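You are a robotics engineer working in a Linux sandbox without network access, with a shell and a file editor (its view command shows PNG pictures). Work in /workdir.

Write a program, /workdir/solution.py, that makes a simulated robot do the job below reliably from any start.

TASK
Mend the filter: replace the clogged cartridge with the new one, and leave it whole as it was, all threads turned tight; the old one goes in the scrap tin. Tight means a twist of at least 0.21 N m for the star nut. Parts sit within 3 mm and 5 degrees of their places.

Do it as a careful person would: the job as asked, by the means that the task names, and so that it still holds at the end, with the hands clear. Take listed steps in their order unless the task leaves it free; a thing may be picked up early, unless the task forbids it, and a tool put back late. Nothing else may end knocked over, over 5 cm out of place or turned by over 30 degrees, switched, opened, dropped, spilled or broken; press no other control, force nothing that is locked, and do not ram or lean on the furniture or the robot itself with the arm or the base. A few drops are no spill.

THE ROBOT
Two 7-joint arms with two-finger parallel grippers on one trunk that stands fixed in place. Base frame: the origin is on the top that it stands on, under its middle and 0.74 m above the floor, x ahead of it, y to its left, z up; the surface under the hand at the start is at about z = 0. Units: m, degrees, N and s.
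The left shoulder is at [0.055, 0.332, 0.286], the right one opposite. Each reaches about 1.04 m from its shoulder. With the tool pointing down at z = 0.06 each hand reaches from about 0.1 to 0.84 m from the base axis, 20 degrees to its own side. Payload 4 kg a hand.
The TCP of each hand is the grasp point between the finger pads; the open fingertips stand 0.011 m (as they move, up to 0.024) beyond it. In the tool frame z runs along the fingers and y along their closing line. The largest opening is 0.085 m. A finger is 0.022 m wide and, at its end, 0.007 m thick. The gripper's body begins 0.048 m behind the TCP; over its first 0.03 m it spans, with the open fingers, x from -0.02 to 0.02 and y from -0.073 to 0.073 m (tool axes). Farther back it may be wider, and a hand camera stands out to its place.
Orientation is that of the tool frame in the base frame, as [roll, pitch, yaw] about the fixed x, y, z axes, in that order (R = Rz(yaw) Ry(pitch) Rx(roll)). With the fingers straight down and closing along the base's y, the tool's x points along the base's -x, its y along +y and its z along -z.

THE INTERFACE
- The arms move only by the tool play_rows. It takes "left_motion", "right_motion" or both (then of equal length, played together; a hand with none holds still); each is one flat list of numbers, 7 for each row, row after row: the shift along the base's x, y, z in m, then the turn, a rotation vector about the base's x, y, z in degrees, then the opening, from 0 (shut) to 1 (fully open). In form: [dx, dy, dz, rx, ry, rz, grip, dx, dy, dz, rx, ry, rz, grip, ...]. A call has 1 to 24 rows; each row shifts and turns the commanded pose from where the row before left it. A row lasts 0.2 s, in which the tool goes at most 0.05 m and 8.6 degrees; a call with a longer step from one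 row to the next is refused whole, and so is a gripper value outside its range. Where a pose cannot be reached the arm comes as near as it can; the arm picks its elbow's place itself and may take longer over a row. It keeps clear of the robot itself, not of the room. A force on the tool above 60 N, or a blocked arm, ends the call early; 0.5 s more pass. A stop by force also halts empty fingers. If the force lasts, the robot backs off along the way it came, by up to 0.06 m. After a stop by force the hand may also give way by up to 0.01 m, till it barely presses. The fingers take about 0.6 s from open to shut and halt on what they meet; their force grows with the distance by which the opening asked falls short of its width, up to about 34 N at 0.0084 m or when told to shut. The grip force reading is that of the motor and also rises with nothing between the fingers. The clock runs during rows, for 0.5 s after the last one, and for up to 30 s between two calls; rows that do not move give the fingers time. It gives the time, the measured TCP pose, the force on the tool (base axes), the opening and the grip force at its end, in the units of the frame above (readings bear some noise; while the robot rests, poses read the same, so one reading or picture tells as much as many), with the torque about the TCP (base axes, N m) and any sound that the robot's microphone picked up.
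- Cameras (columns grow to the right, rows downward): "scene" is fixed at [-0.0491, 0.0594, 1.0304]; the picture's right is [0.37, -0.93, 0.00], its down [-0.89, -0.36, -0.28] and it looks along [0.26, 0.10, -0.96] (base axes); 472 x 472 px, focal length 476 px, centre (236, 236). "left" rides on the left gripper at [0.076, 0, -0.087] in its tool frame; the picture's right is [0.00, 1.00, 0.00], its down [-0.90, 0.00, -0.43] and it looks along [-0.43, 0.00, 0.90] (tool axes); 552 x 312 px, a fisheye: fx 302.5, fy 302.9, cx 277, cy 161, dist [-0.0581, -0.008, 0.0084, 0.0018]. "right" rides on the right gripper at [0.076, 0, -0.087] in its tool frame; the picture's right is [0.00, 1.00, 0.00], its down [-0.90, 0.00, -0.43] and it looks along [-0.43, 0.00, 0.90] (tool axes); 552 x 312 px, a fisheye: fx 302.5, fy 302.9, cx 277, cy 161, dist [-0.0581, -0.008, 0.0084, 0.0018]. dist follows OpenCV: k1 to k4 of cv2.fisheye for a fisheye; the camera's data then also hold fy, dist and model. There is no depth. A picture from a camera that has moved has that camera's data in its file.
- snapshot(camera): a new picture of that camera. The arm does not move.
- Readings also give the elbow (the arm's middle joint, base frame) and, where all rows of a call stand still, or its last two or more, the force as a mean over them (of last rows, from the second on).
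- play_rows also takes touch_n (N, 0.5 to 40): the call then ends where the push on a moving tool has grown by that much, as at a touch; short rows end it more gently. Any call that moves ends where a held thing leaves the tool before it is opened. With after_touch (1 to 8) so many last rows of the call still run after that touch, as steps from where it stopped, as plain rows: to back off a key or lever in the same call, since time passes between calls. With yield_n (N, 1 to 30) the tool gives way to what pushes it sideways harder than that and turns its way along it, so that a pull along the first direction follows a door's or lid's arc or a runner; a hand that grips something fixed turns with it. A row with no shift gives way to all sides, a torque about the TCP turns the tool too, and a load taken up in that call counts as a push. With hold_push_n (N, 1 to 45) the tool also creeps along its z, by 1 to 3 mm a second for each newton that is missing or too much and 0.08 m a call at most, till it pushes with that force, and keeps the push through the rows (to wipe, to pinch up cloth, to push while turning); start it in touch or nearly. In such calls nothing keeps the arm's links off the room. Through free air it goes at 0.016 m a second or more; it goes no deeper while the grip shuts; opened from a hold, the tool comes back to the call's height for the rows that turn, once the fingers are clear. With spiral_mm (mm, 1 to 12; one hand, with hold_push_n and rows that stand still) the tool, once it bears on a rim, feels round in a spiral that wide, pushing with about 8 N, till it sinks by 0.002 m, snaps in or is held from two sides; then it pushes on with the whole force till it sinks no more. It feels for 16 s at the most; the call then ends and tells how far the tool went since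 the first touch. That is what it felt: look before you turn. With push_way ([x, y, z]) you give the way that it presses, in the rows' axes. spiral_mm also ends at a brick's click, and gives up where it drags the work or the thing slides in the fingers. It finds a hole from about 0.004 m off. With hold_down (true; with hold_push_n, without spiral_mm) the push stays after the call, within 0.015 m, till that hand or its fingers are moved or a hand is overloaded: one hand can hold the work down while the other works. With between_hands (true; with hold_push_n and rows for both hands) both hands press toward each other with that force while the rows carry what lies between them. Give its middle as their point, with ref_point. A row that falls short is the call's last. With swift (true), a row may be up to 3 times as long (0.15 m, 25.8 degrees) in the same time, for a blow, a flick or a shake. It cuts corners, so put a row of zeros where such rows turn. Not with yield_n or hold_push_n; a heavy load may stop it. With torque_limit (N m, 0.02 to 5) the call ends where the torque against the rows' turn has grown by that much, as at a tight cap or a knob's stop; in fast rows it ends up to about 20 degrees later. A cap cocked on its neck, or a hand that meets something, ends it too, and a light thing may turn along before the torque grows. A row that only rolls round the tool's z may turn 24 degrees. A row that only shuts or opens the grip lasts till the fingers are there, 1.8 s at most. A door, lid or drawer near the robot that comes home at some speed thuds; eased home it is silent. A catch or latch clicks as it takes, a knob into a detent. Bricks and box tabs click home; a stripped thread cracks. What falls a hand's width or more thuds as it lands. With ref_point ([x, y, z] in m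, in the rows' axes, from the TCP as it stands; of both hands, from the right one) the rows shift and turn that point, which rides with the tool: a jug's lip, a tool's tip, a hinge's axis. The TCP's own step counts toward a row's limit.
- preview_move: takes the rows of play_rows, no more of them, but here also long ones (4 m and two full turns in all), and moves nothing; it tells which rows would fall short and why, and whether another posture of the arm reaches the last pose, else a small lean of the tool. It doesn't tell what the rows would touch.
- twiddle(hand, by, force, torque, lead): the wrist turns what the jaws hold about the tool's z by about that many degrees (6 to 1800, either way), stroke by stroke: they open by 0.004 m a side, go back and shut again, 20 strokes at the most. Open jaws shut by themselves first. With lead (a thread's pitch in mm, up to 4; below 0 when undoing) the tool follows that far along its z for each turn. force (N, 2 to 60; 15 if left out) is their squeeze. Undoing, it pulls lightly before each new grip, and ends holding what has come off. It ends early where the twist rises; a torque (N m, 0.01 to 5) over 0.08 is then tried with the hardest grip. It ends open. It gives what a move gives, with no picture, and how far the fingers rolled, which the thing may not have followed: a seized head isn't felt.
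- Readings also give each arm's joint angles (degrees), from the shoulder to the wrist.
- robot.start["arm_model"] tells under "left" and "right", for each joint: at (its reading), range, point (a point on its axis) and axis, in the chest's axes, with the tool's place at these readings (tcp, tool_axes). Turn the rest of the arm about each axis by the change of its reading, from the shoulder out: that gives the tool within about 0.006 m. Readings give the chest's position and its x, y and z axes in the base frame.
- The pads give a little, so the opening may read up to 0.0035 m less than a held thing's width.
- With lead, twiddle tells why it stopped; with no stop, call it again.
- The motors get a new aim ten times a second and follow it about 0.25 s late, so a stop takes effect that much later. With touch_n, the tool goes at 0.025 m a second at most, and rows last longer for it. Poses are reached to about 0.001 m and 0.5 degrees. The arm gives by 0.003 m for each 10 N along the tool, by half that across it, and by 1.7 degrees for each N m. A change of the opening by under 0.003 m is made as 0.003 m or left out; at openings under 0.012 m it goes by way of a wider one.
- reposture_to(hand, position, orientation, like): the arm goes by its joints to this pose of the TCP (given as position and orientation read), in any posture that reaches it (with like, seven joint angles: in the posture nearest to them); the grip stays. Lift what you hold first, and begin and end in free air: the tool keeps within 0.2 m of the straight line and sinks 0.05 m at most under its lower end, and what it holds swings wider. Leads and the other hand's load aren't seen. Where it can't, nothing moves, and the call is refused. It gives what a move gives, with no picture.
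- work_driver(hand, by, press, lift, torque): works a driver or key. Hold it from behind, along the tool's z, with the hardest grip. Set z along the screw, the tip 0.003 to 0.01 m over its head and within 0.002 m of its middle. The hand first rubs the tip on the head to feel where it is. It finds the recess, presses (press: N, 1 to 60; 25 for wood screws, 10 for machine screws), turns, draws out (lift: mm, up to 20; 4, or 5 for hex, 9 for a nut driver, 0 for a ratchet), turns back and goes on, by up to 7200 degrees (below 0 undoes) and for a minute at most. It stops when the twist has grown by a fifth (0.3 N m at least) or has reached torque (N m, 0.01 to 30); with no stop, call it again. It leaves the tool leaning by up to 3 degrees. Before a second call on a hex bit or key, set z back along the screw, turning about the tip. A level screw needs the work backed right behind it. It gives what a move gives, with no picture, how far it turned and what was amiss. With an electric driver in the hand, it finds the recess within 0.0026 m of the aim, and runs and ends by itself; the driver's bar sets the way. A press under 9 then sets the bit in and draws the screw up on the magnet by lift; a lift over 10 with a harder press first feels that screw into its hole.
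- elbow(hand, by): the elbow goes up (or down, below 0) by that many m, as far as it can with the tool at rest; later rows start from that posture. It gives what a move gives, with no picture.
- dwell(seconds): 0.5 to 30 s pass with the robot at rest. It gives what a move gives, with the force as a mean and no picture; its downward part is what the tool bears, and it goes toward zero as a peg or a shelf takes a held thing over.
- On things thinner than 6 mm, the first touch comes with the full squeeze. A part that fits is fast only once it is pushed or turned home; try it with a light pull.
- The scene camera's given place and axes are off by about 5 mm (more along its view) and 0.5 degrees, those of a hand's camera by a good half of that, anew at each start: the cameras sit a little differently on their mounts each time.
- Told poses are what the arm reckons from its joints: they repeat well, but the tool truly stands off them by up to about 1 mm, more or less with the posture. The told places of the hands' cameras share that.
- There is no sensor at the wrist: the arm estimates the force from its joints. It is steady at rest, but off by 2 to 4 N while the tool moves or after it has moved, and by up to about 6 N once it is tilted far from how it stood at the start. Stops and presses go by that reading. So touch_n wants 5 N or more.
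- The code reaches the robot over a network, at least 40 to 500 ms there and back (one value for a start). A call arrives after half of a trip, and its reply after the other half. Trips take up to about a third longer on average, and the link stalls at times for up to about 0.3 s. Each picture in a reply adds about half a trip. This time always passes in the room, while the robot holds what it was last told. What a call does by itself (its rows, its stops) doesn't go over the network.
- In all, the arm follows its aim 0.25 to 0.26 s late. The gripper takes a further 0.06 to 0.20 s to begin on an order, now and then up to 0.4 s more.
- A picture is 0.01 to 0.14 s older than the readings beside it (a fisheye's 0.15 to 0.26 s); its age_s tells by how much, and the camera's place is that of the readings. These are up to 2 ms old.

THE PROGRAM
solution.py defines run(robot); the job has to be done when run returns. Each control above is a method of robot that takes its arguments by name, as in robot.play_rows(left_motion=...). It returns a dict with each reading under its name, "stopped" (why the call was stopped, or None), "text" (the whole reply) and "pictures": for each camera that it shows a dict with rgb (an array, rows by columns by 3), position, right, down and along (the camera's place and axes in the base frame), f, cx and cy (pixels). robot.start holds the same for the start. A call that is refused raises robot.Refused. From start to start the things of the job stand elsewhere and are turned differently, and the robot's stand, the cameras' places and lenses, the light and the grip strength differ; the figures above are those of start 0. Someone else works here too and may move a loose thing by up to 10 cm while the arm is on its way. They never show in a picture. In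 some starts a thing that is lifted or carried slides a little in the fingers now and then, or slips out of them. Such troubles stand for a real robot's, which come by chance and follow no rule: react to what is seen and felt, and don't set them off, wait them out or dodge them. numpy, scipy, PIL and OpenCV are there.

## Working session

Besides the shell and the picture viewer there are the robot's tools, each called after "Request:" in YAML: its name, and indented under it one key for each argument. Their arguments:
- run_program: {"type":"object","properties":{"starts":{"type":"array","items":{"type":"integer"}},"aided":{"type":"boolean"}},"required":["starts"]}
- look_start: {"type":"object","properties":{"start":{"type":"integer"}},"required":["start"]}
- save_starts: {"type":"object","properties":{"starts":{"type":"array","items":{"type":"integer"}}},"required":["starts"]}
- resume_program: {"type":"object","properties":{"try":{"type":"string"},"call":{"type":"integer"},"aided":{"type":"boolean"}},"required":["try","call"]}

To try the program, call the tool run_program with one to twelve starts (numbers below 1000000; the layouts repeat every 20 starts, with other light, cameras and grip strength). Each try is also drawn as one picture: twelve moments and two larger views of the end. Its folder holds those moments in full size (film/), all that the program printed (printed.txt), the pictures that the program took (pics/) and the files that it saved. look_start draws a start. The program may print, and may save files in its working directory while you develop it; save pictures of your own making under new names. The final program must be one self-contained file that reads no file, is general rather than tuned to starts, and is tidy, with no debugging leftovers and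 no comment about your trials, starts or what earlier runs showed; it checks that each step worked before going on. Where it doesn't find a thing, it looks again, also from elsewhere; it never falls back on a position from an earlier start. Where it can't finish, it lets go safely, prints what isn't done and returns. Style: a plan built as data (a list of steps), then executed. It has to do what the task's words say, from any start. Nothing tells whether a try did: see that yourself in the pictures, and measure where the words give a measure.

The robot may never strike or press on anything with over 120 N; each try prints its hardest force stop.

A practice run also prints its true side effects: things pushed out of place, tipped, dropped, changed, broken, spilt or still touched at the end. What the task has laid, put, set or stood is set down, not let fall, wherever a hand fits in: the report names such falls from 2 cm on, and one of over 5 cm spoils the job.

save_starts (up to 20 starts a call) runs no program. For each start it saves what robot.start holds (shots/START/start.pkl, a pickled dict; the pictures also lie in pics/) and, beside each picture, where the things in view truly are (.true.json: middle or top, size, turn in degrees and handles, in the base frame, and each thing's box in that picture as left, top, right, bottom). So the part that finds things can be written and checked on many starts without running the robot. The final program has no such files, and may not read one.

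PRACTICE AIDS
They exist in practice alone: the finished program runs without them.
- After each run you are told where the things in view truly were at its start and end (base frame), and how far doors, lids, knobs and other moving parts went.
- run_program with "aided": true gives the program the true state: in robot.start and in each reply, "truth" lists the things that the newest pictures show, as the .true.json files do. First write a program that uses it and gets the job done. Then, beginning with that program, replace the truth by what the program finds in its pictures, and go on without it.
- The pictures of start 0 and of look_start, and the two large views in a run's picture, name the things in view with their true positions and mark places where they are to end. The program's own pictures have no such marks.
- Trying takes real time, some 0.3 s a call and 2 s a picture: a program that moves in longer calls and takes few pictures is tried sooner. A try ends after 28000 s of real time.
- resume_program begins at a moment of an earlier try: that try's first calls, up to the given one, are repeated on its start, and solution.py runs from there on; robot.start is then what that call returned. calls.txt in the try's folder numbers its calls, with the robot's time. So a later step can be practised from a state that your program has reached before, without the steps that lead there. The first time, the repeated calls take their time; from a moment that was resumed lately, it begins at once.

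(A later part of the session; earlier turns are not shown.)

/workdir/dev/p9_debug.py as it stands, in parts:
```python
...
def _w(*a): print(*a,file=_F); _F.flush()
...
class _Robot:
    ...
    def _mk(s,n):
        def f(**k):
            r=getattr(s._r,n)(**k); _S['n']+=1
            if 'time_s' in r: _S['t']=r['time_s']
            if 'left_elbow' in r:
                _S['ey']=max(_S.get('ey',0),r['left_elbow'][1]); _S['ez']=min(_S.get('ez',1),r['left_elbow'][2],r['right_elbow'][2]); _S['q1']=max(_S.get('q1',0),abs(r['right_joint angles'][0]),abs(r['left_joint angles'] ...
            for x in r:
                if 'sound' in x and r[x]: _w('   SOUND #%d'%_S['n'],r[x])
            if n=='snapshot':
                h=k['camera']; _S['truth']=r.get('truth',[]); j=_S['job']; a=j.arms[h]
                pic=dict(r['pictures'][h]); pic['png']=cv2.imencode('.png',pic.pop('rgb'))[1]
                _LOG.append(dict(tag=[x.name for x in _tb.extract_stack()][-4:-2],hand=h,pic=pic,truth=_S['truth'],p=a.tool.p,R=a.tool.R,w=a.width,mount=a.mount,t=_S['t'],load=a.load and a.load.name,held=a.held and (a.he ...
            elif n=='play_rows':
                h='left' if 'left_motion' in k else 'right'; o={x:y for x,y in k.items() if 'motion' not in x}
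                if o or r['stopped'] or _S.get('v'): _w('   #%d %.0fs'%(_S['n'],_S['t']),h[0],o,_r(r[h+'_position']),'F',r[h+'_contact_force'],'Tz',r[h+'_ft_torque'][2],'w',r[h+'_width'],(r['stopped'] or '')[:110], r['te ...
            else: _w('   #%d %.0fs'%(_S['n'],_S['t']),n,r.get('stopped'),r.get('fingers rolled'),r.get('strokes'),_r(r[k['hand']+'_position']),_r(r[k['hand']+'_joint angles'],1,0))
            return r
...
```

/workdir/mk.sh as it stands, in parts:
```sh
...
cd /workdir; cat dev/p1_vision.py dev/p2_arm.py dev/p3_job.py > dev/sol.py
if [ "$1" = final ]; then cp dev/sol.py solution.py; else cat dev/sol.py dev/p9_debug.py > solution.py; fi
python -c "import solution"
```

```bash
cd /workdir; cat dev/p1_vision.py
```

```text
import contextlib
import itertools
from dataclasses import dataclass

import cv2
import numpy as np
from scipy.optimize import least_squares
from scipy.spatial import cKDTree
from scipy.spatial.transform import Rotation

X, Y, Z = np.eye(3)


def about(axis, degrees):
    """Rotation matrix (or a stack of them) about an axis."""
    return Rotation.from_rotvec(np.multiply.outer(degrees, axis), degrees=True).as_matrix()


def wrap(degrees, period=360.0):
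    return (degrees + period / 2) % period - period / 2


@dataclass
class Pose:
    """Place and axes of a frame; a part's frame lies in the middle of its foot."""
    p: np.ndarray
    R: np.ndarray

    @staticmethod
    def upright(xy, z, yaw=0.0):
        return Pose(np.array([xy[0], xy[1], z], float), about(Z, yaw))

    @property
    def xy(self):
        return self.p[:2]

    @property
    def yaw(self):
        return float(np.degrees(np.arctan2(self.R[1, 0], self.R[0, 0])))

    def point(self, local):
        return np.asarray(local, float) @ self.R.T + self.p

    def inverse(self):
        return Pose(-self.R.T @ self.p, self.R.T)

    def __matmul__(self, other):
        return Pose(self.point(other.p), self.R @ other.R)


# ---------------------------------------------------------------- shapes

def circle(radius, z, x=0.0, n=36, foot=False):
    """Outline rows of point, tangent and facing; a foot shows only on the side that faces the camera."""
    a = np.linspace(0, 2 * np.pi, n, endpoint=False)
    out = np.column_stack([np.cos(a), np.sin(a), 0 * a])
    return np.hstack([radius * out + [x, 0, z], np.cross(Z, out), out * foot])


def rectangle(length, width, z, spacing=0.007):
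    rows = []
    for out, half, span in ((X, length / 2, width), (Y, width / 2, length)):
        along = np.cross(Z, out)
        for side, s in itertools.product((-1, 1), np.linspace(-0.42, 0.42, round(span / spacing))):
            rows.append([*(side * half * out + s * span * along + z * Z), *along, 0, 0, 0])
    return np.array(rows)


@dataclass
class Shape:
    """What a thing looks like: its outlines, and patches of points with the colour that they show."""
    outlines: list
    patches: list
    oblong: bool = False

    def __post_init__(self):
        self.edges = np.vstack(self.outlines)


def patch(colour, *outlines):
    return colour, np.vstack(outlines)[:, :3]


ROD = 0.058   # from the filter's middle to each of its threaded rods
NUT_SHAPE = Shape([circle(0.014, 0.0178), circle(0.004, 0.018, n=18), circle(0.0134, 0.0045, foot=True)],
                  [patch("black", circle(0.009, 0.018, n=8)), patch("not black", circle(0.023, 0.009, n=12))])
PLATE = [rectangle(0.143, 0.061, 0.0165), circle(0.0118, 0.0356, n=24)]
PLATE_PAINT = patch("blue", rectangle(0.08, 0.048, 0.017, 0.025))
HEAD_SHAPE = Shape(PLATE + [circle(0.0052, 0.017, x, n=14) for x in (-ROD, ROD)], [PLATE_PAINT], True)
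CLOSED_SHAPE = Shape(PLATE + [circle(r, 0.035, x, n=18) for x in (-ROD, ROD) for r in (0.004, 0.014)],
                     [PLATE_PAINT, patch("black", *[circle(0.009, 0.035, x, n=4) for x in (-ROD, ROD)])], True)
SLEEVE_SHAPE = Shape([circle(0.0293, 0.11), circle(0.0248, 0.11), circle(0.029, 0.0, foot=True)],
                     [patch("grey", circle(0.027, 0.11, n=12))])
CARTRIDGE = [circle(0.0192, 0.0973), circle(0.0076, 0.096, n=24), circle(0.02, 0.001, foot=True)]
NEW_SHAPE = Shape(CARTRIDGE, [patch("white", circle(0.014, 0.097, n=8))])
OLD_SHAPE = Shape(CARTRIDGE, [patch("purple", circle(0.014, 0.097, n=8))])
TIN_SHAPE = Shape([rectangle(0.1565, 0.1265, 0.04)],
                  [patch("grey", rectangle(0.14, 0.11, 0.04, 0.04)),
                   patch("wood", rectangle(0.2, 0.17, 0.02, 0.05))], True)


# ---------------------------------------------------------------- pictures

def ramp(value, zero, one):
    return np.clip((value - zero) / (one - zero), 0, 1)


class View:
    """A picture of a hand's fisheye camera; mount corrects the camera's told place and axes."""

    def __init__(self, picture, mount):
        u, _, vt = np.linalg.svd(np.column_stack([picture[k] for k in ("right", "down", "along")]))
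        self.told = Pose(np.array(picture["position"], float), u @ vt)
        self.focal = np.array([picture["f"], picture["fy"]])
        self.centre = np.array([picture["cx"], picture["cy"]]) - 0.5
        self.dist = np.array(picture["dist"], float)
        self.remount(mount)
        log = np.log(np.asarray(picture["rgb"], np.float32) + 8)
        red, green, blue = cv2.split(log)
        self.tones = cv2.merge([(red + green + blue) / 3, red - blue, green - (red + blue) / 2])
        self.size = np.array(log.shape[1::-1])
        self.colours = self._colours()
        self.edges = {blur: self._edges(blur) for blur in (0.8, 2.0)}

    def remount(self, mount):
        self.camera = self.told @ Pose(mount[:3], Rotation.from_rotvec(mount[3:]).as_matrix())

    def project(self, points):
        q = (points - self.camera.p) @ self.camera.R
        r = np.hypot(q[..., 0], q[..., 1]) + 1e-12
        angle = np.arctan2(r, q[..., 2])
        a2, k = np.minimum(angle, 1.3) ** 2, self.dist
        bent = angle * (1 + a2 * (k[0] + a2 * (k[1] + a2 * (k[2] + a2 * k[3]))))
        return q[..., :2] * (bent / r)[..., None] * self.focal + self.centre

    def inside(self, pixels):
        return ((pixels > 1) & (pixels < self.size - 2)).all(-1)

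    @staticmethod
    def sample(image, pixels):
        pixels = pixels.astype(np.float32)
        return cv2.remap(image, pixels[..., 0], pixels[..., 1], cv2.INTER_LINEAR)

    def _colours(self):
        """How well each pixel fits each colour, judged against the bench's wood in the same picture."""
        tones = cv2.GaussianBlur(self.tones, (0, 0), 0.9)
        pixels = self.project(np.mgrid[0.1:0.6:0.008, -0.55:0.5:0.008, 0:1][..., 0].transpose(1, 2, 0))
        bench = self.sample(tones, pixels)[self.inside(pixels)]
        warm = bench[bench[:, 1] > np.percentile(bench[:, 1], 90) - 0.16]
        light, warmth, green = cv2.split(tones - np.median(warm, 0).astype(np.float32))
        grey = ramp(warmth, -0.1, -0.22) * ramp(warmth, -0.9, -0.65) * ramp(green, -0.2, -0.12)
        black = grey * ramp(light, 0.45, 0.15)
        return {"wood": ramp(abs(warmth), 0.22, 0.14) * ramp(abs(green), 0.1, 0.06) * ramp(light, -1.2, -0.9),
                "blue": ramp(warmth, -0.55, -0.8),
                "purple": ramp(green, -0.12, -0.2),
                "grey": grey,
                "white": grey * ramp(light, 0.0, 0.3),
                "black": black,
                "not black": 1 - black}

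    def _edges(self, blur):
        """Edge strength from 0 to 1 as a vector at twice the angle of the edge's normal."""
        tones = cv2.GaussianBlur(self.tones * np.float32([1, 0.5, 1]), (0, 0), blur)
        gx, gy = (cv2.Scharr(tones, -1, *order, scale=1 / 32) for order in ((1, 0), (0, 1)))
        doubled = np.dstack([(gx * gx - gy * gy).sum(2), 2 * (gx * gy).sum(2)])
        strength = np.sqrt(np.linalg.norm(doubled, axis=2, keepdims=True)) + 1e-6
        return doubled / (strength * (strength + 0.08 / blur))

    def colour_score(self, shape, places, axes):
        scores = [self.sample(self.colours[colour], self.project(points @ axes.transpose(0, 2, 1) + places[:, None])).mean(1)
                  for colour, points in shape.patches]
        return np.min(scores, 0)

    def edge_score(self, shape, places, axes, blur):
        """For each pose, how well the picture's edges run along the shape's outlines."""
        points = shape.edges[:, :3] @ axes.transpose(0, 2, 1) + places[:, None]
        pixels = self.project(points)
        run = self.project(points + 1e-4 * shape.edges[:, 3:6] @ axes.transpose(0, 2, 1)) - pixels
        du, dv = run[..., 0], run[..., 1]
        edges = self.sample(self.edges[blur], pixels)
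        agree = (edges[..., 0] * (dv * dv - du * du) - edges[..., 1] * 2 * du * dv) / (du * du + dv * dv + 1e-12)
        facing = (shape.edges[:, 6:] @ axes.transpose(0, 2, 1) * (self.camera.p - points)).sum(2)
        shown = ramp(facing, -1e-9, 0) * np.where(shape.edges[:, 6:].any(1), ramp(facing, 0, 0.03), 1)
        return (agree * shown).sum(1) / shown.sum(1)


def fit(views, shape, pose, freedoms, pivot=(0, 0, 0), levels=5):
    """Best pose and its score by a shrinking grid search.

    A freedom is ("shift" or "turn", axis in the base frame, reach, first step); turns go about the pivot,
    a point of the part.
    """
    for level in range(levels):
        grids = [step * np.arange(-round(reach / step), round(reach / step) + 1) if level == 0
                 else step * 0.5 ** level * np.arange(-2, 3) for _, _, reach, step in freedoms]
        values = np.array(list(itertools.product(*grids)))
        centres, axes = np.tile(pose.point(pivot), (len(values), 1)), np.tile(pose.R, (len(values), 1, 1))
        for (kind, axis, _, _), value in zip(freedoms, values.T):
            if kind == "shift":
                centres += np.outer(value, axis)
            else:
                axes = about(axis, value) @ axes
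        places = centres - axes @ np.array(pivot, float)
        scores = np.mean([view.edge_score(shape, places, axes, 2.0 if level < 1 else 0.8)
                          + 0.2 * view.colour_score(shape, places, axes) for view in views], 0)
        best = int(np.argmax(scores))
        pose = Pose(places[best], axes[best])
    return pose, float(scores[best])


def best_of(found):
    return max(found, key=lambda match: match[1], default=(None, 0.0))


def flat(reach, step=0.0015):
    return [("shift", X, reach, step), ("shift", Y, reach, step)]


def search(view, shape, z, low, high):
    """Upright poses at a height, between two corners, where the picture may show the shape, with their scores."""
    pixel = (view.camera.p[2] - z - shape.edges[0, 2]) / view.focal[0]
    step, yaws = (5 * pixel, np.arange(0, 180, 10.0)) if shape.oblong else (2.3 * pixel, [0.0])
    grid = np.mgrid[low[0]:high[0]:step, low[1]:high[1]:step].reshape(2, -1).T
    grid = np.column_stack([grid, np.full(len(grid), z)])
    grid = grid[view.inside(view.project(grid + shape.edges[0, 2] * Z))]
    rough = []
    for yaw, places in itertools.product(yaws, np.array_split(grid, len(grid) // 8000 + 1)):
        if len(places):
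            axes = np.tile(about(Z, yaw), (len(places), 1, 1))
            colour = view.colour_score(shape, places, axes)
            keep = colour > 0.35
            if keep.any():
                scores = view.edge_score(shape, places[keep], axes[keep], 2.0) + 0.3 * colour[keep]
                rough += [(scores[i], places[keep][i], yaw) for i in np.argsort(-scores)[:40]]
    seeds = []
    for _, place, yaw in sorted(rough, key=lambda entry: -entry[0]):
        if len(seeds) < 6 and all(np.linalg.norm(place - seed.p) > 0.02 for seed in seeds):
            seeds.append(Pose.upright(place, z, yaw))
    freedoms = flat(2 * step, step / 2) + [("turn", Z, 9, 3)] * shape.oblong
    return [fit([view], shape, seed, freedoms) for seed in seeds]


def solve_mount(views, head):
    """The camera's mounting error and the head's pose that make all views of the closed filter agree."""
    marks = np.array([[x, y, 0.017] for x in (-0.07, 0.07) for y in (-0.03, 0.03)]
                     + [[x, 0, 0.035] for x in (-ROD, 0, ROD)])
    mount = np.zeros(6)

    def misfit(guess):
        points = Pose.upright(guess[6:8], head.p[2], guess[8]).point(marks)
        for view in views:
            view.remount(guess[:6])
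        return np.concatenate([guess[:3] / 0.004, guess[3:6] / 0.006]
                              + [(view.project(points) - pixels).ravel() / 1.5 for view, pixels in zip(views, seen)])

    for reach in (0.018, 0.004):
        fits = []
        for view in views:
            view.remount(mount)
            fits.append(fit([view], CLOSED_SHAPE, head,
                            flat(reach, 0.002) + [("shift", Z, 0.004, 0.004), ("turn", Z, 1.5, 1.5)], (0, 0, 0.03)))
        seen = [view.project(pose.point(marks)) for view, (pose, _) in zip(views, fits)]
        best = least_squares(misfit, [*mount, *head.xy, head.yaw], x_scale=[0.001] * 8 + [1], loss="soft_l1").x
        mount, head = best[:6], Pose.upright(best[6:8], head.p[2], best[8])
    return mount, head, float(np.median([score for _, score in fits]))
```

```bash
cd /workdir; cat dev/p2_arm.py
```

```text
# ---------------------------------------------------------------- arms

class Trouble(Exception):
    """A step went wrong in a way that another go at it may mend."""


DOWN = np.diag([-1.0, 1.0, -1.0])
STROKE = 0.085   # widest opening of the jaws
TRAVEL = 0.31    # TCP height at which a carried part clears everything on the bench
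HIGH = 0.42      # TCP height for a wide view, and for a hand that waits


def tool_axes(heading, lean=0.0):
    """Fingers down, turned by heading about the vertical, then leant so that the camera's side rises."""
    return about(Z, heading) @ DOWN @ about(Y, lean)


def hand_points(opening):
    """Points on the outside of the fingers, the gripper's body and its camera, in the tool frame."""
    half = opening / 2
    slices = [(0.011, half + 0.008, 0.02), (0.011, half + 0.014, 0.0), (0.018, half + 0.028, -0.022),
              (0.02, 0.073, -0.048), (0.02, 0.04, -0.048), (0.02, 0.073, -0.078), (0.04, 0.04, -0.1),
              (0.045, 0.045, -0.15), (0.05, 0.05, -0.2)]
    body = [(sx * x, sy * y, z) for x, y, z in slices for sx in (-1, 1) for sy in (-1, 1)]
    camera = [(x, y, z) for x, z in ((0.058, -0.075), (0.094, -0.095), (0.09, -0.125)) for y in (-0.025, 0.025)]
    return np.array(body + camera)


class Arm:
    """One arm: keeps the commanded pose, the last readings and what the hand holds."""

    def __init__(self, robot, side):
        self.robot, self.side = robot, side
        self.sign = 1 if side == "left" else -1
        self.shoulder = np.array([0.06, 0.33 * self.sign, 0.286])
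        self.mount = np.zeros(6)
        self.stowed = False
        self.load = self.held = None
        self.reply = robot.start
        self.grip = min(self.width / STROKE, 1.0)
        self.resync()

    @property
    def tool(self):
        turn = Rotation.from_euler("xyz", self.reply[f"{self.side}_orientation"], degrees=True)
        return Pose(np.array(self.reply[f"{self.side}_position"], float), turn.as_matrix())

    @property
    def width(self):
        return self.reply[f"{self.side}_width"]

    @property
    def joints(self):
        return self.reply[f"{self.side}_joint angles"]

    def bearing(self, places):
        way = np.asarray(places)[..., :2] - self.shoulder[:2]
        return np.degrees(np.arctan2(way[..., 1], way[..., 0]))

    def mid_heading(self, places):
        """The heading at which the wrist is in the middle of its roll: the camera faces the shoulder."""
        return self.bearing(places) + 180 * self.sign

    def wound(self, heading, places):
        """How far from the middle of its roll the wrist is at a heading."""
        return wrap(heading - self.mid_heading(places))

    def resync(self):
        self.aim = self.tool
        y_axis, up = self.aim.R[:, 1], self.aim.R[2]
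        rough = self.mid_heading(self.aim.p) - self.sign * self.joints[6]
        self.heading = rough + wrap(np.degrees(np.arctan2(-y_axis[0], y_axis[1])) - rough)
        self.lean = np.degrees(np.arctan2(up[0], -up[2]))

    def reach(self, places, heading, lean):
        """The reserve of reach at TCP places and high above them; below 0 where the arm cannot go."""
        low = np.linalg.norm(places - 0.309 * tool_axes(heading, lean)[:, 2] - self.shoulder, axis=-1)
        high = np.linalg.norm(places * [1, 1, 0] + (TRAVEL + 0.309) * Z - self.shoulder, axis=-1)
        reserve = np.minimum(low - 0.243, 0.725 - np.maximum(low, high))
        return np.where(abs(self.wound(heading, places)) < 156, reserve, -1)

    def look(self):
        return View(self.robot.snapshot(camera=self.side)["pictures"][self.side], self.mount)

    def call(self, control, **arguments):
        """Runs a control and tells whether it was stopped."""
        try:
            self.reply, self.stowed = control(**arguments), False
        except self.robot.Refused as refusal:
            self.resync()
            raise Trouble(f"the {self.side} arm refused a move: {refusal}") from refusal
        stopped = bool(self.reply["stopped"])
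        if stopped:
            self.resync()
        if self.load and abs(self.width - self.load.width) > 0.007:
            part, self.load = self.load, None
            part.pose, part.lost = Pose.upright(self.tool.xy, 0.0, (self.tool @ self.held).yaw), True
            raise Trouble(f"the {part.name} slipped out of the fingers")
        return stopped

    def play(self, rows, **options):
        for first in range(0, len(rows), 24):
            motion = [float(value) for row in rows[first:first + 24] for value in row]
            if self.call(self.robot.play_rows, **{f"{self.side}_motion": motion}, **options):
                return True
        return False

    def still(self, count=1):
        return [[0, 0, 0, 0, 0, 0, self.grip]] * count

    def jaws(self, opening):
        self.grip = min(opening / STROKE, 1.0)
        return self.still()

    def line(self, place, heading=None, lean=None, step=0.04):
        """Rows that take the commanded pose to a place, turning on the way."""
        heading = self.heading if heading is None else heading
        lean = self.lean if lean is None else lean
        shift = np.asarray(place, float) - self.aim.p
        turn, tip = heading - self.heading, lean - self.lean
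        count = int(max(np.linalg.norm(shift) / step, np.hypot(turn, tip) / 7.5)) + 1
        rows = []
        for share in np.arange(1, count + 1) / count:
            axes = tool_axes(self.heading + share * turn, self.lean + share * tip)
            rows.append([*shift / count, *Rotation.from_matrix(axes @ self.aim.R.T).as_rotvec(degrees=True),
                         self.grip])
            self.aim = Pose(self.aim.p + shift / count, axes)
        self.heading, self.lean = heading, lean
        return rows

    def rise(self, by, step=0.04):
        return self.line(self.aim.p + by * Z, step=step)

    def roll(self, by):
        """Rows that only turn the upright tool about its own axis."""
        count = int(abs(by) / 23.5) + 1
        self.heading += by
        self.aim = Pose(self.aim.p, about(Z, by) @ self.aim.R)
        return [[0, 0, 0, 0, 0, by / count, self.grip]] * count

    def go(self, rows):
        """Plays rows that should meet nothing."""
        if self.play(rows + self.still()):
            raise Trouble(f"the {self.side} arm was stopped: {self.reply['stopped']}")

    def move(self, place, heading=None, lean=None, step=0.04):
        self.go(self.line(place, heading, lean, step))
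        if np.linalg.norm(self.tool.p - place) > 0.008:
            self.resync()
            raise Trouble(f"the {self.side} arm fell short of its aim")

    def travel(self, xy, heading, z=TRAVEL):
        """Straight up to the travel height, then across with the tool upright."""
        if self.aim.p[2] < TRAVEL - 0.002:
            self.go(self.line([*self.aim.xy, TRAVEL]))
        self.untangle()
        self.move(np.array([*xy, z]), self.mid_heading(xy) + self.wound(heading, xy), 0)
        self.untangle()

    def untangle(self):
        """The arm's first and third joints can wind up against their stops; this gives them their play back."""
        if max(abs(self.joints[0]), abs(self.joints[2]) - 25) > (165 if self.load else 120):
            place, heading = self.aim.p, self.heading
            like = [-self.sign * self.bearing(place), 15, 0, 90, 0, 75, -self.sign * self.wound(heading, place)]
            with contextlib.suppress(self.robot.Refused):
                self.reply = self.robot.reposture_to(
                    hand=self.side, position=self.reply[f"{self.side}_position"],
                    orientation=self.reply[f"{self.side}_orientation"], like=[float(angle) for angle in like])
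            self.resync()
            self.move(place, self.heading + wrap(heading - self.heading), 0)

    def centre(self, xy, point=(0, 0, 0)):
        """Corrects the aim until a point that rides with the tool stands over xy."""
        for _ in range(3):
            miss = np.append(xy - self.tool.point(point)[:2], 0)
            if np.linalg.norm(miss) < 0.0005:
                return
            self.go(self.line(self.aim.p + 0.8 * miss))

    def lower(self, z, force=8):
        """Down to a height or to the first touch; gives the height reached."""
        self.play(self.line([*self.aim.xy, z], step=0.005), touch_n=force)
        return self.tool.p[2]

    def feel_in(self):
        """Feels round for the hole under the held part and presses it in lightly."""
        self.play(self.still(2), hold_push_n=8, spiral_mm=5, push_way=[0, 0, -1])
        self.resync()

    def stow(self):
        if not self.stowed:
            xy = (0.27, 0.46 * self.sign)
            self.travel(xy, self.mid_heading(xy), HIGH)
            self.stowed = True
```

```bash
cd /workdir; head -c 29000 dev/p3_job.py
```

```text
# ---------------------------------------------------------------- things

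def block(length, width, height):
    """Points that fill a box."""
    spans = [np.linspace(low, high, int((high - low) / 0.009) + 2)
             for low, high in ((-length / 2, length / 2), (-width / 2, width / 2), (0, height))]
    return np.array(list(itertools.product(*spans)))


def post(radius, height, x=0.0):
    """Points that fill an upright cylinder."""
    points = block(2 * radius, 2 * radius, height)
    points[:, :2] *= radius / np.maximum(np.linalg.norm(points[:, :2], axis=1, keepdims=True), radius)
    return points + x * X


def walls(length, width, height):
    return np.vstack([rectangle(length, width, z, 0.01)[:, :3] for z in np.arange(height, 0, -0.02)])


@dataclass(eq=False)
class Thing:
    """Something loose. Heights are those of its foot, unless they are sizes of the thing itself."""
    name: str
    shape: Shape
    hull: np.ndarray
    height: float
    width: float = 0.0     # between the jaws
    opening: float = 0.0   # of the jaws as they come down round it
    hold: float = 0.0      # of the TCP above its foot
    seat: float = 0.0      # in the filter
    thread: float = 0.0    # how far it is screwed down to its seat
    entry: float = 0.0     # where it first meets the filter on its way down
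    along: float = 0.0     # of its seat from the filter's middle
    fitted: bool = False
    lost: bool = False
    pose: Pose = None


PITCH = 0.00125    # of the rods' thread
SWEEP = 300        # degrees that the wrist turns a nut in one stroke
TIGHT = 0.3        # N m
TIN_FLOOR = 0.004
BENCH = np.array([[0.14, -0.52], [0.58, 0.52]])
BASE_HULL = np.vstack([block(0.19, 0.14, 0.02), block(0.15, 0.075, 0.032),
                       post(0.004, 0.168, -ROD), post(0.004, 0.168, ROD)])
TRUNK_HULL = walls(0.2, 0.1, 0.5)
SEEN = 0.55        # least score of a fit that counts as the thing itself

HEADINGS = np.arange(0, 360, 30.0)
SURVEY = [("left", (0.33, 0.28), 270), ("left", (0.24, 0.14), 0),
          ("right", (0.33, -0.28), -270), ("right", (0.24, -0.14), 0)]
SECOND_LOOKS = [("right", (0.4, -0.15), 180), ("right", (0.33, -0.05), -90), ("right", (0.33, -0.25), 90),
                ("left", (0.4, 0.15), 180), ("left", (0.33, 0.05), 90), ("left", (0.33, 0.25), 90)]


def star_nut(side, along):
    return Thing(f"{side} star nut", NUT_SHAPE, post(0.015, 0.018), 0.018, width=0.0295, opening=0.05,
                 hold=0.028, seat=0.154, thread=0.007, entry=0.168, along=along, fitted=True)


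def cartridge(name, shape, fitted):
    return Thing(name, shape, post(0.02, 0.097), 0.097, width=0.0395, opening=0.07,
                 hold=0.102, seat=0.038, entry=0.051, fitted=fitted)


class Job:
    def __init__(self, robot):
        self.robot = robot
        self.arms = {side: Arm(robot, side) for side in ("right", "left")}
        self.nuts = [star_nut("right", -ROD), star_nut("left", ROD)]
        self.head = Thing("head", HEAD_SHAPE, np.vstack([block(0.144, 0.062, 0.017), post(0.012, 0.037)]), 0.037,
                          width=0.062, opening=STROKE, hold=0.026, seat=0.137, entry=0.164, fitted=True)
        self.sleeve = Thing("sleeve", SLEEVE_SHAPE, post(0.029, 0.11), 0.11, width=0.058, opening=STROKE,
                            hold=0.108, seat=0.032, entry=0.135, fitted=True)
        self.old = cartridge("clogged cartridge", OLD_SHAPE, True)
        self.new = cartridge("new cartridge", NEW_SHAPE, False)
        self.tin = Thing("scrap tin", TIN_SHAPE, walls(0.16, 0.13, 0.04), 0.04)
        self.things = [*self.nuts, self.head, self.sleeve, self.old, self.new, self.tin]
        self.filter = None     # frame of the filter's base, x along its rods
        self.views = []        # (arm, view) of the survey
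        self.bad_spots = []    # where setting a part down met something
        self.cells = np.mgrid[0:100, 0:160, 0:1][..., 0].transpose(1, 2, 0) * 0.008 + [0.0, -0.64, 0.0]
        self.wood = np.zeros(self.cells.shape[:2], np.float32)   # how surely each cell is bare bench

    def use(self, side):
        """The arm of that side, with the other one out of its way."""
        for arm in self.arms.values():
            if arm.side != side:
                arm.stow()
        return self.arms[side]

    def seat_of(self, part, above=0.0):
        return self.filter @ Pose.upright((part.along, 0), part.seat + above)

    # ------------------------------------------------------------ finding

    def look_from(self, side, xy, heading):
        arm = self.use(side)
        arm.travel(xy, heading, HIGH)
        return arm, arm.look()

    def find_filter(self):
        self.views, found = [], []
        for station in SURVEY + SECOND_LOOKS:
            self.views.append(self.look_from(*station))
            found += search(self.views[-1][1], CLOSED_SHAPE, self.head.seat, *BENCH)
            pose, score = best_of(found)
            if len(self.views) >= len(SURVEY) and score > SEEN:
                self.filter = Pose.upright(pose.xy, 0.0, 90 + wrap(pose.yaw - 90, 180))
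                return
        raise Trouble("the filter is nowhere to be seen")

    def calibrate(self, side):
        """Finds how the hand's camera really sits, and the filter's exact place, from all round the filter."""
        arm, views = self.use(side), []
        for turn, along, z in ((0, 0, 0.3), (0, -ROD, 0.225), (90, 0, 0.225), (180, ROD, 0.225), (270, 0, 0.225),
                               (180, 0, 0.3)):
            place = self.filter.point((along, 0, z))
            arm.move(place, arm.mid_heading(place) + arm.wound(arm.sign * turn, place), 0)
            views.append(arm.look())
            self.note_wood(views[-1])
        mount, head, score = solve_mount(views, self.seat_of(self.head))
        if score < SEEN:
            self.find_filter()
            raise Trouble("the close views do not show the filter")
        arm.mount, self.filter = mount, Pose.upright(head.xy, 0.0, head.yaw)
        for part in self.things:
            if part.fitted:
                part.pose = self.seat_of(part)

    def find_loose_things(self):
        for arm, view in self.views:
            view.remount(arm.mount)
            self.note_wood(view)
        for thing in (self.tin, self.new):
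            pose, score = best_of([match for _, view in self.views for match in self.matches(thing, view, *BENCH)])
            if score > SEEN:
                thing.pose = pose
            else:
                self.hunt(thing)
        for frame, hull in [(self.filter, BASE_HULL)] + [(t.pose, t.hull) for t in (self.tin, self.new)]:
            local = frame.inverse().point(self.cells)[..., :2]
            self.wood[(abs(local) < abs(hull[:, :2]).max(0) + 0.012).all(-1)] = 1

    def matches(self, thing, view, low, high):
        """Where on the bench the picture shows a thing; no drawing and nothing else known may pass for it."""
        known = cKDTree(self.solids(thing))

        def believable(pose):
            sightline = np.linspace(pose.point((0, 0, thing.height)), view.camera.p, 80)
            cell = np.argmin(np.linalg.norm(self.cells - pose.p, axis=2))
            return known.query(sightline)[0].min() > 0.008 and (thing.pose is None or self.wood.flat[cell] > 0.5)

        return [(pose, score) for pose, score in search(view, thing.shape, 0.0, low, high) if believable(pose)]

    def sight(self, thing, view, reach=0.15):
        """Updates where a thing stands, if the picture shows it where it was or on the bench nearby."""
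        last, swings = thing.pose, thing.shape.oblong and not thing.fitted
        found = [fit([view], thing.shape, last, flat(0.006) + [("turn", Z, 4, 2)] * swings)]
        if not thing.fitted:
            low, high = np.clip([last.xy - reach, last.xy + reach], *BENCH)
            found += [(pose, score - 0.05) for pose, score in self.matches(thing, view, low, high)]
        pose, score = best_of(found)
        if score > SEEN:
            thing.pose = Pose.upright(pose.xy, pose.p[2], last.yaw + wrap(pose.yaw - last.yaw, 180) * swings)
        return score > SEEN

    def hunt(self, thing):
        """Looks for a thing all over the bench, and on its seat if it fell there, from one station after another."""
        stations, seats = SURVEY[::-1] + SECOND_LOOKS, []
        if thing.lost:
            side = "right" if thing.pose.p[1] < 0.15 else "left"
            stations = [(side, thing.pose.xy, heading) for heading in (180, 90, 270)] + stations
            if np.linalg.norm(thing.pose.xy - self.seat_of(thing).xy) < 0.03:
                seats = [self.seat_of(thing, above) for above in (0, thing.thread, thing.entry - thing.seat)]
        for station in stations:
            _, view = self.look_from(*station)
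            pose, score = best_of([fit([view], thing.shape, seat, flat(0.006)) for seat in seats]
                                  + self.matches(thing, view, *BENCH))
            if score > SEEN + 0.05:
                thing.pose, thing.fitted, thing.lost = pose, pose.p[2] > 0.02, False
                return
        raise Trouble(f"the {thing.name} is nowhere to be seen")

    # ------------------------------------------------------------ room to move

    def note_wood(self, view):
        pixels = view.project(self.cells)
        self.wood = np.maximum(self.wood, view.sample(view.colours["wood"], pixels) * view.inside(pixels))

    def solids(self, leave_out):
        return np.vstack([TRUNK_HULL, self.filter.point(BASE_HULL)]
                         + [thing.pose.point(thing.hull) for thing in self.things
                            if thing is not leave_out and thing.pose is not None])

    def obstacles(self, leave_out):
        """All known things, and whatever hides the bench, which is taken to rise steeply from its outline."""
        hidden = cv2.morphologyEx(np.uint8(self.wood < 0.5), cv2.MORPH_OPEN, np.ones((3, 3), np.uint8))
        heights = np.minimum(0.022 * cv2.distanceTransform(hidden, cv2.DIST_L2, 5), 0.27)
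        return cKDTree(np.vstack([(self.cells + heights[..., None] * Z)[hidden > 0], self.solids(leave_out)]))

    @staticmethod
    def room(arm, obstacles, places, heading, lean, points):
        """For each place of the TCP, the smaller of its gap to other things and its reserve of reach."""
        gaps, _ = obstacles.query(places[:, None] + points @ tool_axes(heading, lean).T, distance_upper_bound=0.05)
        return np.minimum(gaps.min(1), np.minimum(1.5 * arm.reach(places, heading, lean), 0.05))

    @staticmethod
    def grasp_place(part, axes):
        """Where the TCP stands for the pads to meet the part at the same spot whatever the lean."""
        return part.pose.p + (part.hold - 0.012) * Z - 0.012 * axes[:, 2]

    def choose_grasp(self, part, goal):
        """The arm, heading and lean with the most room at the part that can also bring it to the goal."""
        obstacles, options = self.obstacles(part), []
        headings = HEADINGS
        if part.fitted or part is self.head:
            headings = (self.filter if part.fitted else part.pose).yaw + np.array([0, 180])
        for arm, lean, heading in itertools.product(self.arms.values(), (0, -15), headings):
            place = self.grasp_place(part, tool_axes(heading, lean))
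            if part.fitted:
                room = arm.reach(place, heading, lean)
            else:
                room = self.room(arm, obstacles, place[None], heading, lean, hand_points(part.opening))[0]
            room = min(room, max(1.5 * arm.reach(goal + part.hold * Z, turned, lean) for turned in HEADINGS))
            bother = 0.012 * bool(lean) + 0.004 * (arm.side == "left") + 2e-5 * abs(arm.wound(heading, place))
            options.append((min(room, 0.035) - bother, room, arm.side, heading, lean))
        _, room, side, heading, lean = max(options)
        if room < 0.004:
            raise Trouble(f"there is no room for a hand at the {part.name}")
        return self.use(side), heading, lean

    def choose_release(self, arm, spots, cost):
        """The spot and heading with the most room for the held part and the opening hand."""
        part, lean = arm.load, self.upright_lean(arm)
        obstacles, options = self.obstacles(part), []
        points = np.vstack([hand_points(part.opening), arm.held.point(part.shape.edges[::2, :3])])
        cost = cost + sum(np.linalg.norm(spots - bad, axis=1) < 0.03 for bad in self.bad_spots)
        for heading in HEADINGS:
            places = spots - tool_axes(heading, lean) @ arm.held.p
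            room = self.room(arm, obstacles, places, heading, lean, points)
            merit = room - cost - 2e-5 * abs(arm.wound(heading, places))
            best = np.argmax(merit)
            options.append((merit[best], room[best], best, heading))
        _, room, best, heading = max(options)
        if room < 0.006:
            raise Trouble(f"there is no room to set the {part.name} down")
        return spots[best], heading

    # ------------------------------------------------------------ taking and holding

    def approach(self, part, goal):
        """Brings an open hand just above the part, following it if it has been moved."""
        for _ in range(6):
            if part.lost:
                self.hunt(part)
            arm, heading, lean = self.choose_grasp(part, goal)
            expected = part.pose
            arm.travel(expected.xy, heading)
            arm.go(arm.jaws(part.opening))
            for z in (TRAVEL, expected.p[2] + part.hold + 0.05):
                arm.move(np.array([*part.pose.xy, z]))
                if not self.sight(part, arm.look()):
                    part.lost = z == TRAVEL
                    break
                if np.linalg.norm(part.pose.xy - expected.xy) > 0.012:
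                    break
            else:
                heading = arm.heading + wrap(part.pose.yaw - heading, 180) * (part is self.head)
                place = self.grasp_place(part, tool_axes(heading, lean))
                arm.move(place + 0.035 * Z, heading, lean)
                arm.centre(place[:2])
                return arm, place
        raise Trouble(f"the {part.name} could not be approached")

    def take(self, part, goal):
        """Picks a part up from wherever it is and lifts it clear."""
        arm, place = self.approach(part, goal)
        if arm.lower(place[2], 10) > place[2] + 0.003:
            raise Trouble(f"the fingers met something at the {part.name}")
        pose, score = fit([arm.look()], part.shape, part.pose, flat(0.006))
        if score < SEEN - 0.1:
            raise Trouble(f"the {part.name} is no longer between the fingers")
        if part.fitted and part.thread:
            self.unscrew(arm, part)
            pose = Pose(arm.tool.p - part.hold * Z, pose.R)
        else:
            arm.go(arm.jaws(0))
        if abs(arm.width - part.width) > 0.004:
            raise Trouble(f"the fingers did not close on the {part.name}")
        arm.load, arm.held, part.fitted = part, arm.tool.inverse() @ pose, False
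        arm.held.p[1] = 0
        arm.go(arm.rise(0.02, 0.007) + arm.line([*arm.aim.xy, TRAVEL], step=0.03))
        self.check_hold(arm)
        return arm

    @staticmethod
    def upright_lean(arm):
        up = arm.held.R[:, 2]
        return float(np.degrees(np.arctan2(up[0], -up[2])))

    def check_hold(self, arm):
        """Measures how the part sits between the fingers; it may have slid or tipped about their pads."""
        view, part, tool = arm.look(), arm.load, arm.tool
        x, y, _ = tool.R.T
        top = (0, 0, part.height)
        near = fit([view], part.shape, tool @ arm.held, [("shift", x, 0.004, 0.001), ("shift", y, 0.002, 0.001)])
        ray = near[0].point(top) - view.camera.p
        slide = [("shift", x, 0.021, 0.0015), ("shift", ray / np.linalg.norm(ray), 0.02, 0.004)]
        slid = fit([view], part.shape, near[0], slide)
        tipped = fit([view], part.shape, near[0], slide + [("turn", y, 21, 3)], top)
        pose, score = best_of([near, (slid[0], slid[1] - 0.04), (tipped[0], tipped[1] - 0.09)])
        if score > SEEN - 0.15:
            arm.held = tool.inverse() @ pose
        return view

    def carry(self, arm, spot, heading):
        """Brings the held part high over a spot and gives the picture from there."""
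        arm.travel(spot[:2], heading)
        return self.check_hold(arm)

    def hover(self, arm, spot, z):
        """Brings the held part upright over a spot, with its foot at a height."""
        lean = self.upright_lean(arm)
        place = np.array([*spot[:2], z]) - tool_axes(arm.heading, lean) @ arm.held.p
        arm.go(arm.line([*place[:2], arm.aim.p[2]], lean=lean))
        arm.move(place, step=0.025)

    def land(self, arm, z):
        """Lowers the held part's foot towards a height; gives by how much it stays above it."""
        arm.lower(arm.aim.p[2] - (arm.tool.point(arm.held.p)[2] - z) - 0.005)
        return arm.tool.point(arm.held.p)[2] - z

    def let_go(self, arm):
        part, arm.load = arm.load, None
        part.pose = arm.tool @ arm.held
        arm.go(arm.jaws(part.width + 0.012) + arm.jaws(part.opening))

    # ------------------------------------------------------------ putting

    def spots_in_tin(self):
        spots = self.tin.pose.point(np.mgrid[-0.04:0.041:0.01, -0.02:0.021:0.01, 0:1].reshape(3, -1).T)
        spots[:, 2] = TIN_FLOOR
        return spots, 0.05 * np.linalg.norm(spots - self.tin.pose.p, axis=1)

    def spots_on_bench(self):
        """Spots and what each costs: near the filter is good, near a shoulder is not."""
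        spots = np.mgrid[0.22:0.5:0.025, -0.42:0.42:0.025, 0:1].reshape(3, -1).T
        spots = spots[np.linalg.norm(spots - self.tin.pose.p, axis=1) > 0.1]
        shoulder = np.min([np.linalg.norm(spots[:, :2] - arm.shoulder[:2], axis=1) for arm in self.arms.values()], 0)
        return spots, 0.03 * np.linalg.norm(spots - self.filter.p, axis=1) + 0.2 * np.maximum(0.34 - shoulder, 0)

    def set_down(self, arm, into_tin=False):
        """Stands the held part on a free spot of the bench, or in the tin."""
        part = arm.load
        others = [self.tin] if into_tin else [t for t in self.things if not t.fitted and t is not part]
        for _ in range(5):
            spot, heading = self.choose_release(arm, *(self.spots_in_tin() if into_tin else self.spots_on_bench()))
            view, before = self.carry(arm, spot, heading), [thing.pose.xy for thing in others]
            seen = [self.sight(thing, view) for thing in others]
            if into_tin and not seen[0]:
                self.hunt(self.tin)
            elif all(np.linalg.norm(thing.pose.xy - xy) < 0.012 for thing, xy in zip(others, before)):
                self.hover(arm, spot, spot[2] + 0.02)
                if self.land(arm, spot[2] - 0.005) < 0.013:
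                    break
                self.bad_spots.append(spot)
        else:
            raise Trouble(f"the {part.name} could not be set down")
        self.let_go(arm)
        part.pose = Pose.upright(part.pose.xy, spot[2], part.pose.yaw)
        arm.go(arm.rise(0.04, 0.015) + arm.line([*arm.aim.xy, TRAVEL]))
        if not self.sight(part, arm.look()):
            raise Trouble(f"the {part.name} does not stand where it was put")

    def insert(self, arm):
        """Lowers the held part onto its seat; a nut comes to rest where its thread begins."""
        part = arm.load
        rest = self.seat_of(part, part.thread)
        heading = self.filter.yaw + 180 * (arm.side == "right")
        if part is self.head:
            heading = arm.heading + rest.yaw - (arm.tool @ arm.held).yaw
        for _ in range(3):
            self.carry(arm, rest.p, heading)
            self.hover(arm, rest.p, part.entry + 0.012)
            arm.centre(rest.xy, arm.held.p)
            for _ in range(3):
                if self.land(arm, rest.p[2]) < 0.003:
                    self.let_go(arm)
                    part.fitted, part.pose = True, rest
                    return
                arm.feel_in()
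        raise Trouble(f"the {part.name} does not go onto its seat")

    # ------------------------------------------------------------ threads

    def unscrew(self, arm, nut):
        """Turns a nut stroke by stroke under a light pull, until it follows the hand."""
        first, rise = arm.mid_heading(nut.pose.p) - SWEEP / 2 - 8 * arm.sign, PITCH * SWEEP / 360
        for _ in range(16):
            place = nut.pose.p + nut.hold * Z
            arm.go(arm.jaws(0.043) + arm.roll(first - arm.heading) + arm.line(place))
            arm.go(arm.jaws(0) + arm.rise(0.0025) + arm.roll(SWEEP) + arm.rise(0.0045))
            if arm.tool.p[2] > place[2] + 0.0045:
                return
            nut.pose = self.seat_of(nut, min(nut.pose.p[2] - nut.seat + rise, nut.thread))
            arm.go(arm.rise(rise - 0.007))
        raise Trouble(f"the {nut.name} does not come off")

    def run_down(self, arm, nut):
        """Turns a nut most of the way down its thread under a light push."""
        first, drop = arm.mid_heading(nut.pose.p) + SWEEP / 2 - 8 * arm.sign, PITCH * SWEEP / 360
        arm.go(arm.line(arm.aim.p + 0.003 * Z, lean=0))
        while nut.pose.p[2] - drop > nut.seat:
            arm.go(arm.jaws(0.043) + arm.roll(first - arm.heading) + arm.line(nut.pose.p + nut.hold * Z))
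            if arm.play(arm.jaws(0) + arm.rise(-0.002) + arm.roll(-SWEEP), torque_limit=0.45):
                break
            nut.pose = Pose(nut.pose.p - drop * Z, nut.pose.R)
        arm.go(arm.jaws(0.043))

    def tighten(self, nut):
        """Turns a nut until it takes the torque; one that jams or spins above the head is fitted anew."""
        arm, seat = self.use("right"), self.seat_of(nut)
        place = seat.p + (nut.hold + 0.001) * Z
        arm.travel(place[:2], arm.mid_heading(place) + 20)
        arm.go(arm.jaws(0.043))
        arm.move(place + 0.03 * Z)
        arm.lower(place[2], 10)
        for _ in range(4):
            stopped = arm.call(self.robot.twiddle, hand=arm.side, by=720, force=20, torque=TIGHT, lead=PITCH * 1000)
            tight = stopped and "torque asked" in arm.reply["stopped"]
            arm.resync()
            if tight:
                break
        arm.go(arm.jaws(0.05))
        nut.pose, score = fit([arm.look()], nut.shape, self.seat_of(nut, 0.003), [("shift", Z, 0.008, 0.001)])
        arm.go(arm.rise(0.04))
        if not tight or score < SEEN - 0.1 or nut.pose.p[2] > nut.seat + 0.0035:
            self.fit_part(nut)
            raise Trouble(f"the {nut.name} did not come tight on the head")

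    # ------------------------------------------------------------ steps

    def set_aside(self, part):
        self.set_down(self.take(part, self.seat_of(part).p))

    def scrap(self, part):
        self.set_down(self.take(part, self.tin.pose.p), into_tin=True)

    def fit_part(self, part):
        arm = self.take(part, self.seat_of(part).p)
        self.insert(arm)
        if part.thread:
            self.run_down(arm, part)
        arm.go(arm.rise(0.04, 0.015))

    def free_hands(self):
        """After trouble: sets down what a hand still holds, opens it and lifts it clear."""
        for arm in self.arms.values():
            if arm.load:
                self.set_down(arm)
            elif arm.aim.p[2] < TRAVEL - 0.002:
                arm.go(arm.jaws(max(arm.width + 0.012, 0.043)) + arm.line([*arm.aim.xy, TRAVEL], step=0.025))

    def clear_hands(self):
        for arm in self.arms.values():
            arm.stow()

    def plan(self):
        stack = [*self.nuts, self.head, self.sleeve]
        return [
            ("find the filter", self.find_filter),
            ("true the left camera", self.calibrate, "left"),
            ("true the right camera", self.calibrate, "right"),
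            ("find the tin and the new cartridge", self.find_loose_things),
            *[(f"take the {part.name} off", self.set_aside, part) for part in stack],
            ("put the clogged cartridge in the scrap tin", self.scrap, self.old),
            *[(f"fit the {part.name}", self.fit_part, part) for part in [self.new, *stack[::-1]]],
            *[(f"tighten the {nut.name}", self.tighten, nut) for nut in self.nuts * 2],
            ("take the hands clear", self.clear_hands),
        ]


def run(robot):
    job = Job(robot)
    steps = job.plan()
    for index, (title, action, *arguments) in enumerate(steps):
        for attempt in range(4):
            try:
                if attempt:
                    job.free_hands()
                action(*arguments)
                break
            except Trouble as trouble:
                print(f"{title}: {trouble}")
        else:
            print("Not done:", "; ".join(step[0] for step in steps[index:])[:60])
            return
    print("The filter is mended.")
```

```bash
cd /workdir; python - <<'E'
s=open('dev/p9_debug.py').read()
s=s.replace("""            else: _w('   #%d %.0fs'%(_S['n'],_S['t']),n,r.get('stopped')""","""            elif 'hand' in k: _w('   #%d %.0fs'%(_S['n'],_S['t']),n,r.get('stopped')""")
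open('dev/p9_debug.py','w').write(s)
E
./mk.sh; cat dev/sol.py dev/t2.py dev/p9_debug.py > solution.py; python -c "import solution"; cat dev/dv.py dev/sl.py dev/lg.sh
```

```text
import pickle,sys,time
from sol import *
np.set_printoptions(precision=2,suppress=True,linewidth=200)
def load(n):
    L=pickle.load(open(f'/workdir/runs/{n}/log.pkl','rb'))
    for l in L:
        if 'png' in l['pic']: l['pic']['rgb']=cv2.imdecode(l['pic'].pop('png'),1)
    return L
def tr(l,name): return [t for t in l['truth'] if t['name']==name]
def sheet(ims,cols,path='/workdir/tmp/m.png',labels=None):
    h=max(i.shape[0] for i in ims); w=max(i.shape[1] for i in ims)
    M=np.zeros((h*((len(ims)+cols-1)//cols),w*cols,3),np.uint8)
    for k,i in enumerate(ims):
        if i.ndim==2: i=np.dstack([i]*3)
        i=np.ascontiguousarray(np.clip(i,0,255).astype(np.uint8))
        if labels: cv2.putText(i,str(labels[k]),(2,11),cv2.FONT_HERSHEY_PLAIN,0.9,(255,255,0),1)
        M[(k//cols)*h:(k//cols)*h+i.shape[0],(k%cols)*w:(k%cols)*w+i.shape[1]]=i
    cv2.imwrite(path,M[...,::-1])
def draw(rgb,v,shape,pose,sc=3,crop=True):
    im=cv2.resize((255*(rgb/255.)**0.7).astype(np.uint8),None,fx=sc,fy=sc,interpolation=cv2.INTER_CUBIC)
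    P=pose.point(shape.edges[:,:3]); sh=((shape.edges[:,6:]@pose.R.T)*(v.camera.p-P)).sum(1)>=0
    uv=(v.project(P[sh])+0.5)*sc-0.5
    for p in uv: cv2.circle(im,tuple(int(round(x)) for x in p),1,(255,0,0),-1)
    if crop:
        lo=np.maximum(uv.min(0)-25,0).astype(int); hi=(uv.max(0)+25).astype(int); im=im[lo[1]:hi[1],lo[0]:hi[0]]
    return im
SH={'star nut':NUT_SHAPE,'filter head':HEAD_SHAPE,'clear sleeve':SLEEVE_SHAPE,'clogged cartridge':OLD_SHAPE,'new cartridge':NEW_SHAPE}
def near(runs,name,maxd=0.1):
    for n in runs:
        for i,l in enumerate(load(n)):
            if not l['mount'].any(): continue
            for t in tr(l,name):
                c=np.array(t['centre']); top=c[2]+t['size'][2]/2
                if np.linalg.norm(c[:2]-l['p'][:2])<0.02 and l['p'][2]-top<maxd:
                    yield n,i,l,t,Pose.upright(c,c[2]-t['size'][2]/2,t['yaw'])
import sys,pickle,numpy as np,cv2
sys.path.insert(0,'/workdir/dev')
from dv import *
L=load(sys.argv[1]); cols=int(sys.argv[2]); sc=float(sys.argv[3]); idx=[int(x) for x in sys.argv[4:]]
sheet([cv2.resize(L[i]['pic']['rgb'],None,fx=sc,fy=sc,interpolation=cv2.INTER_AREA if sc<1 else cv2.INTER_CUBIC) for i in idx],cols,labels=[f"{i} {L[i]['tag']} {L[i]['t']:.0f}s" for i in idx])
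#!/bin/sh
sed 's/stopped in row/stop/; s/(\(right\|left\) hand): the force on the tool changed.*//; s/\.0\b//g; s/, /,/g' /workdir/runs/$1/log.txt | cut -c1-${2:-165}
```

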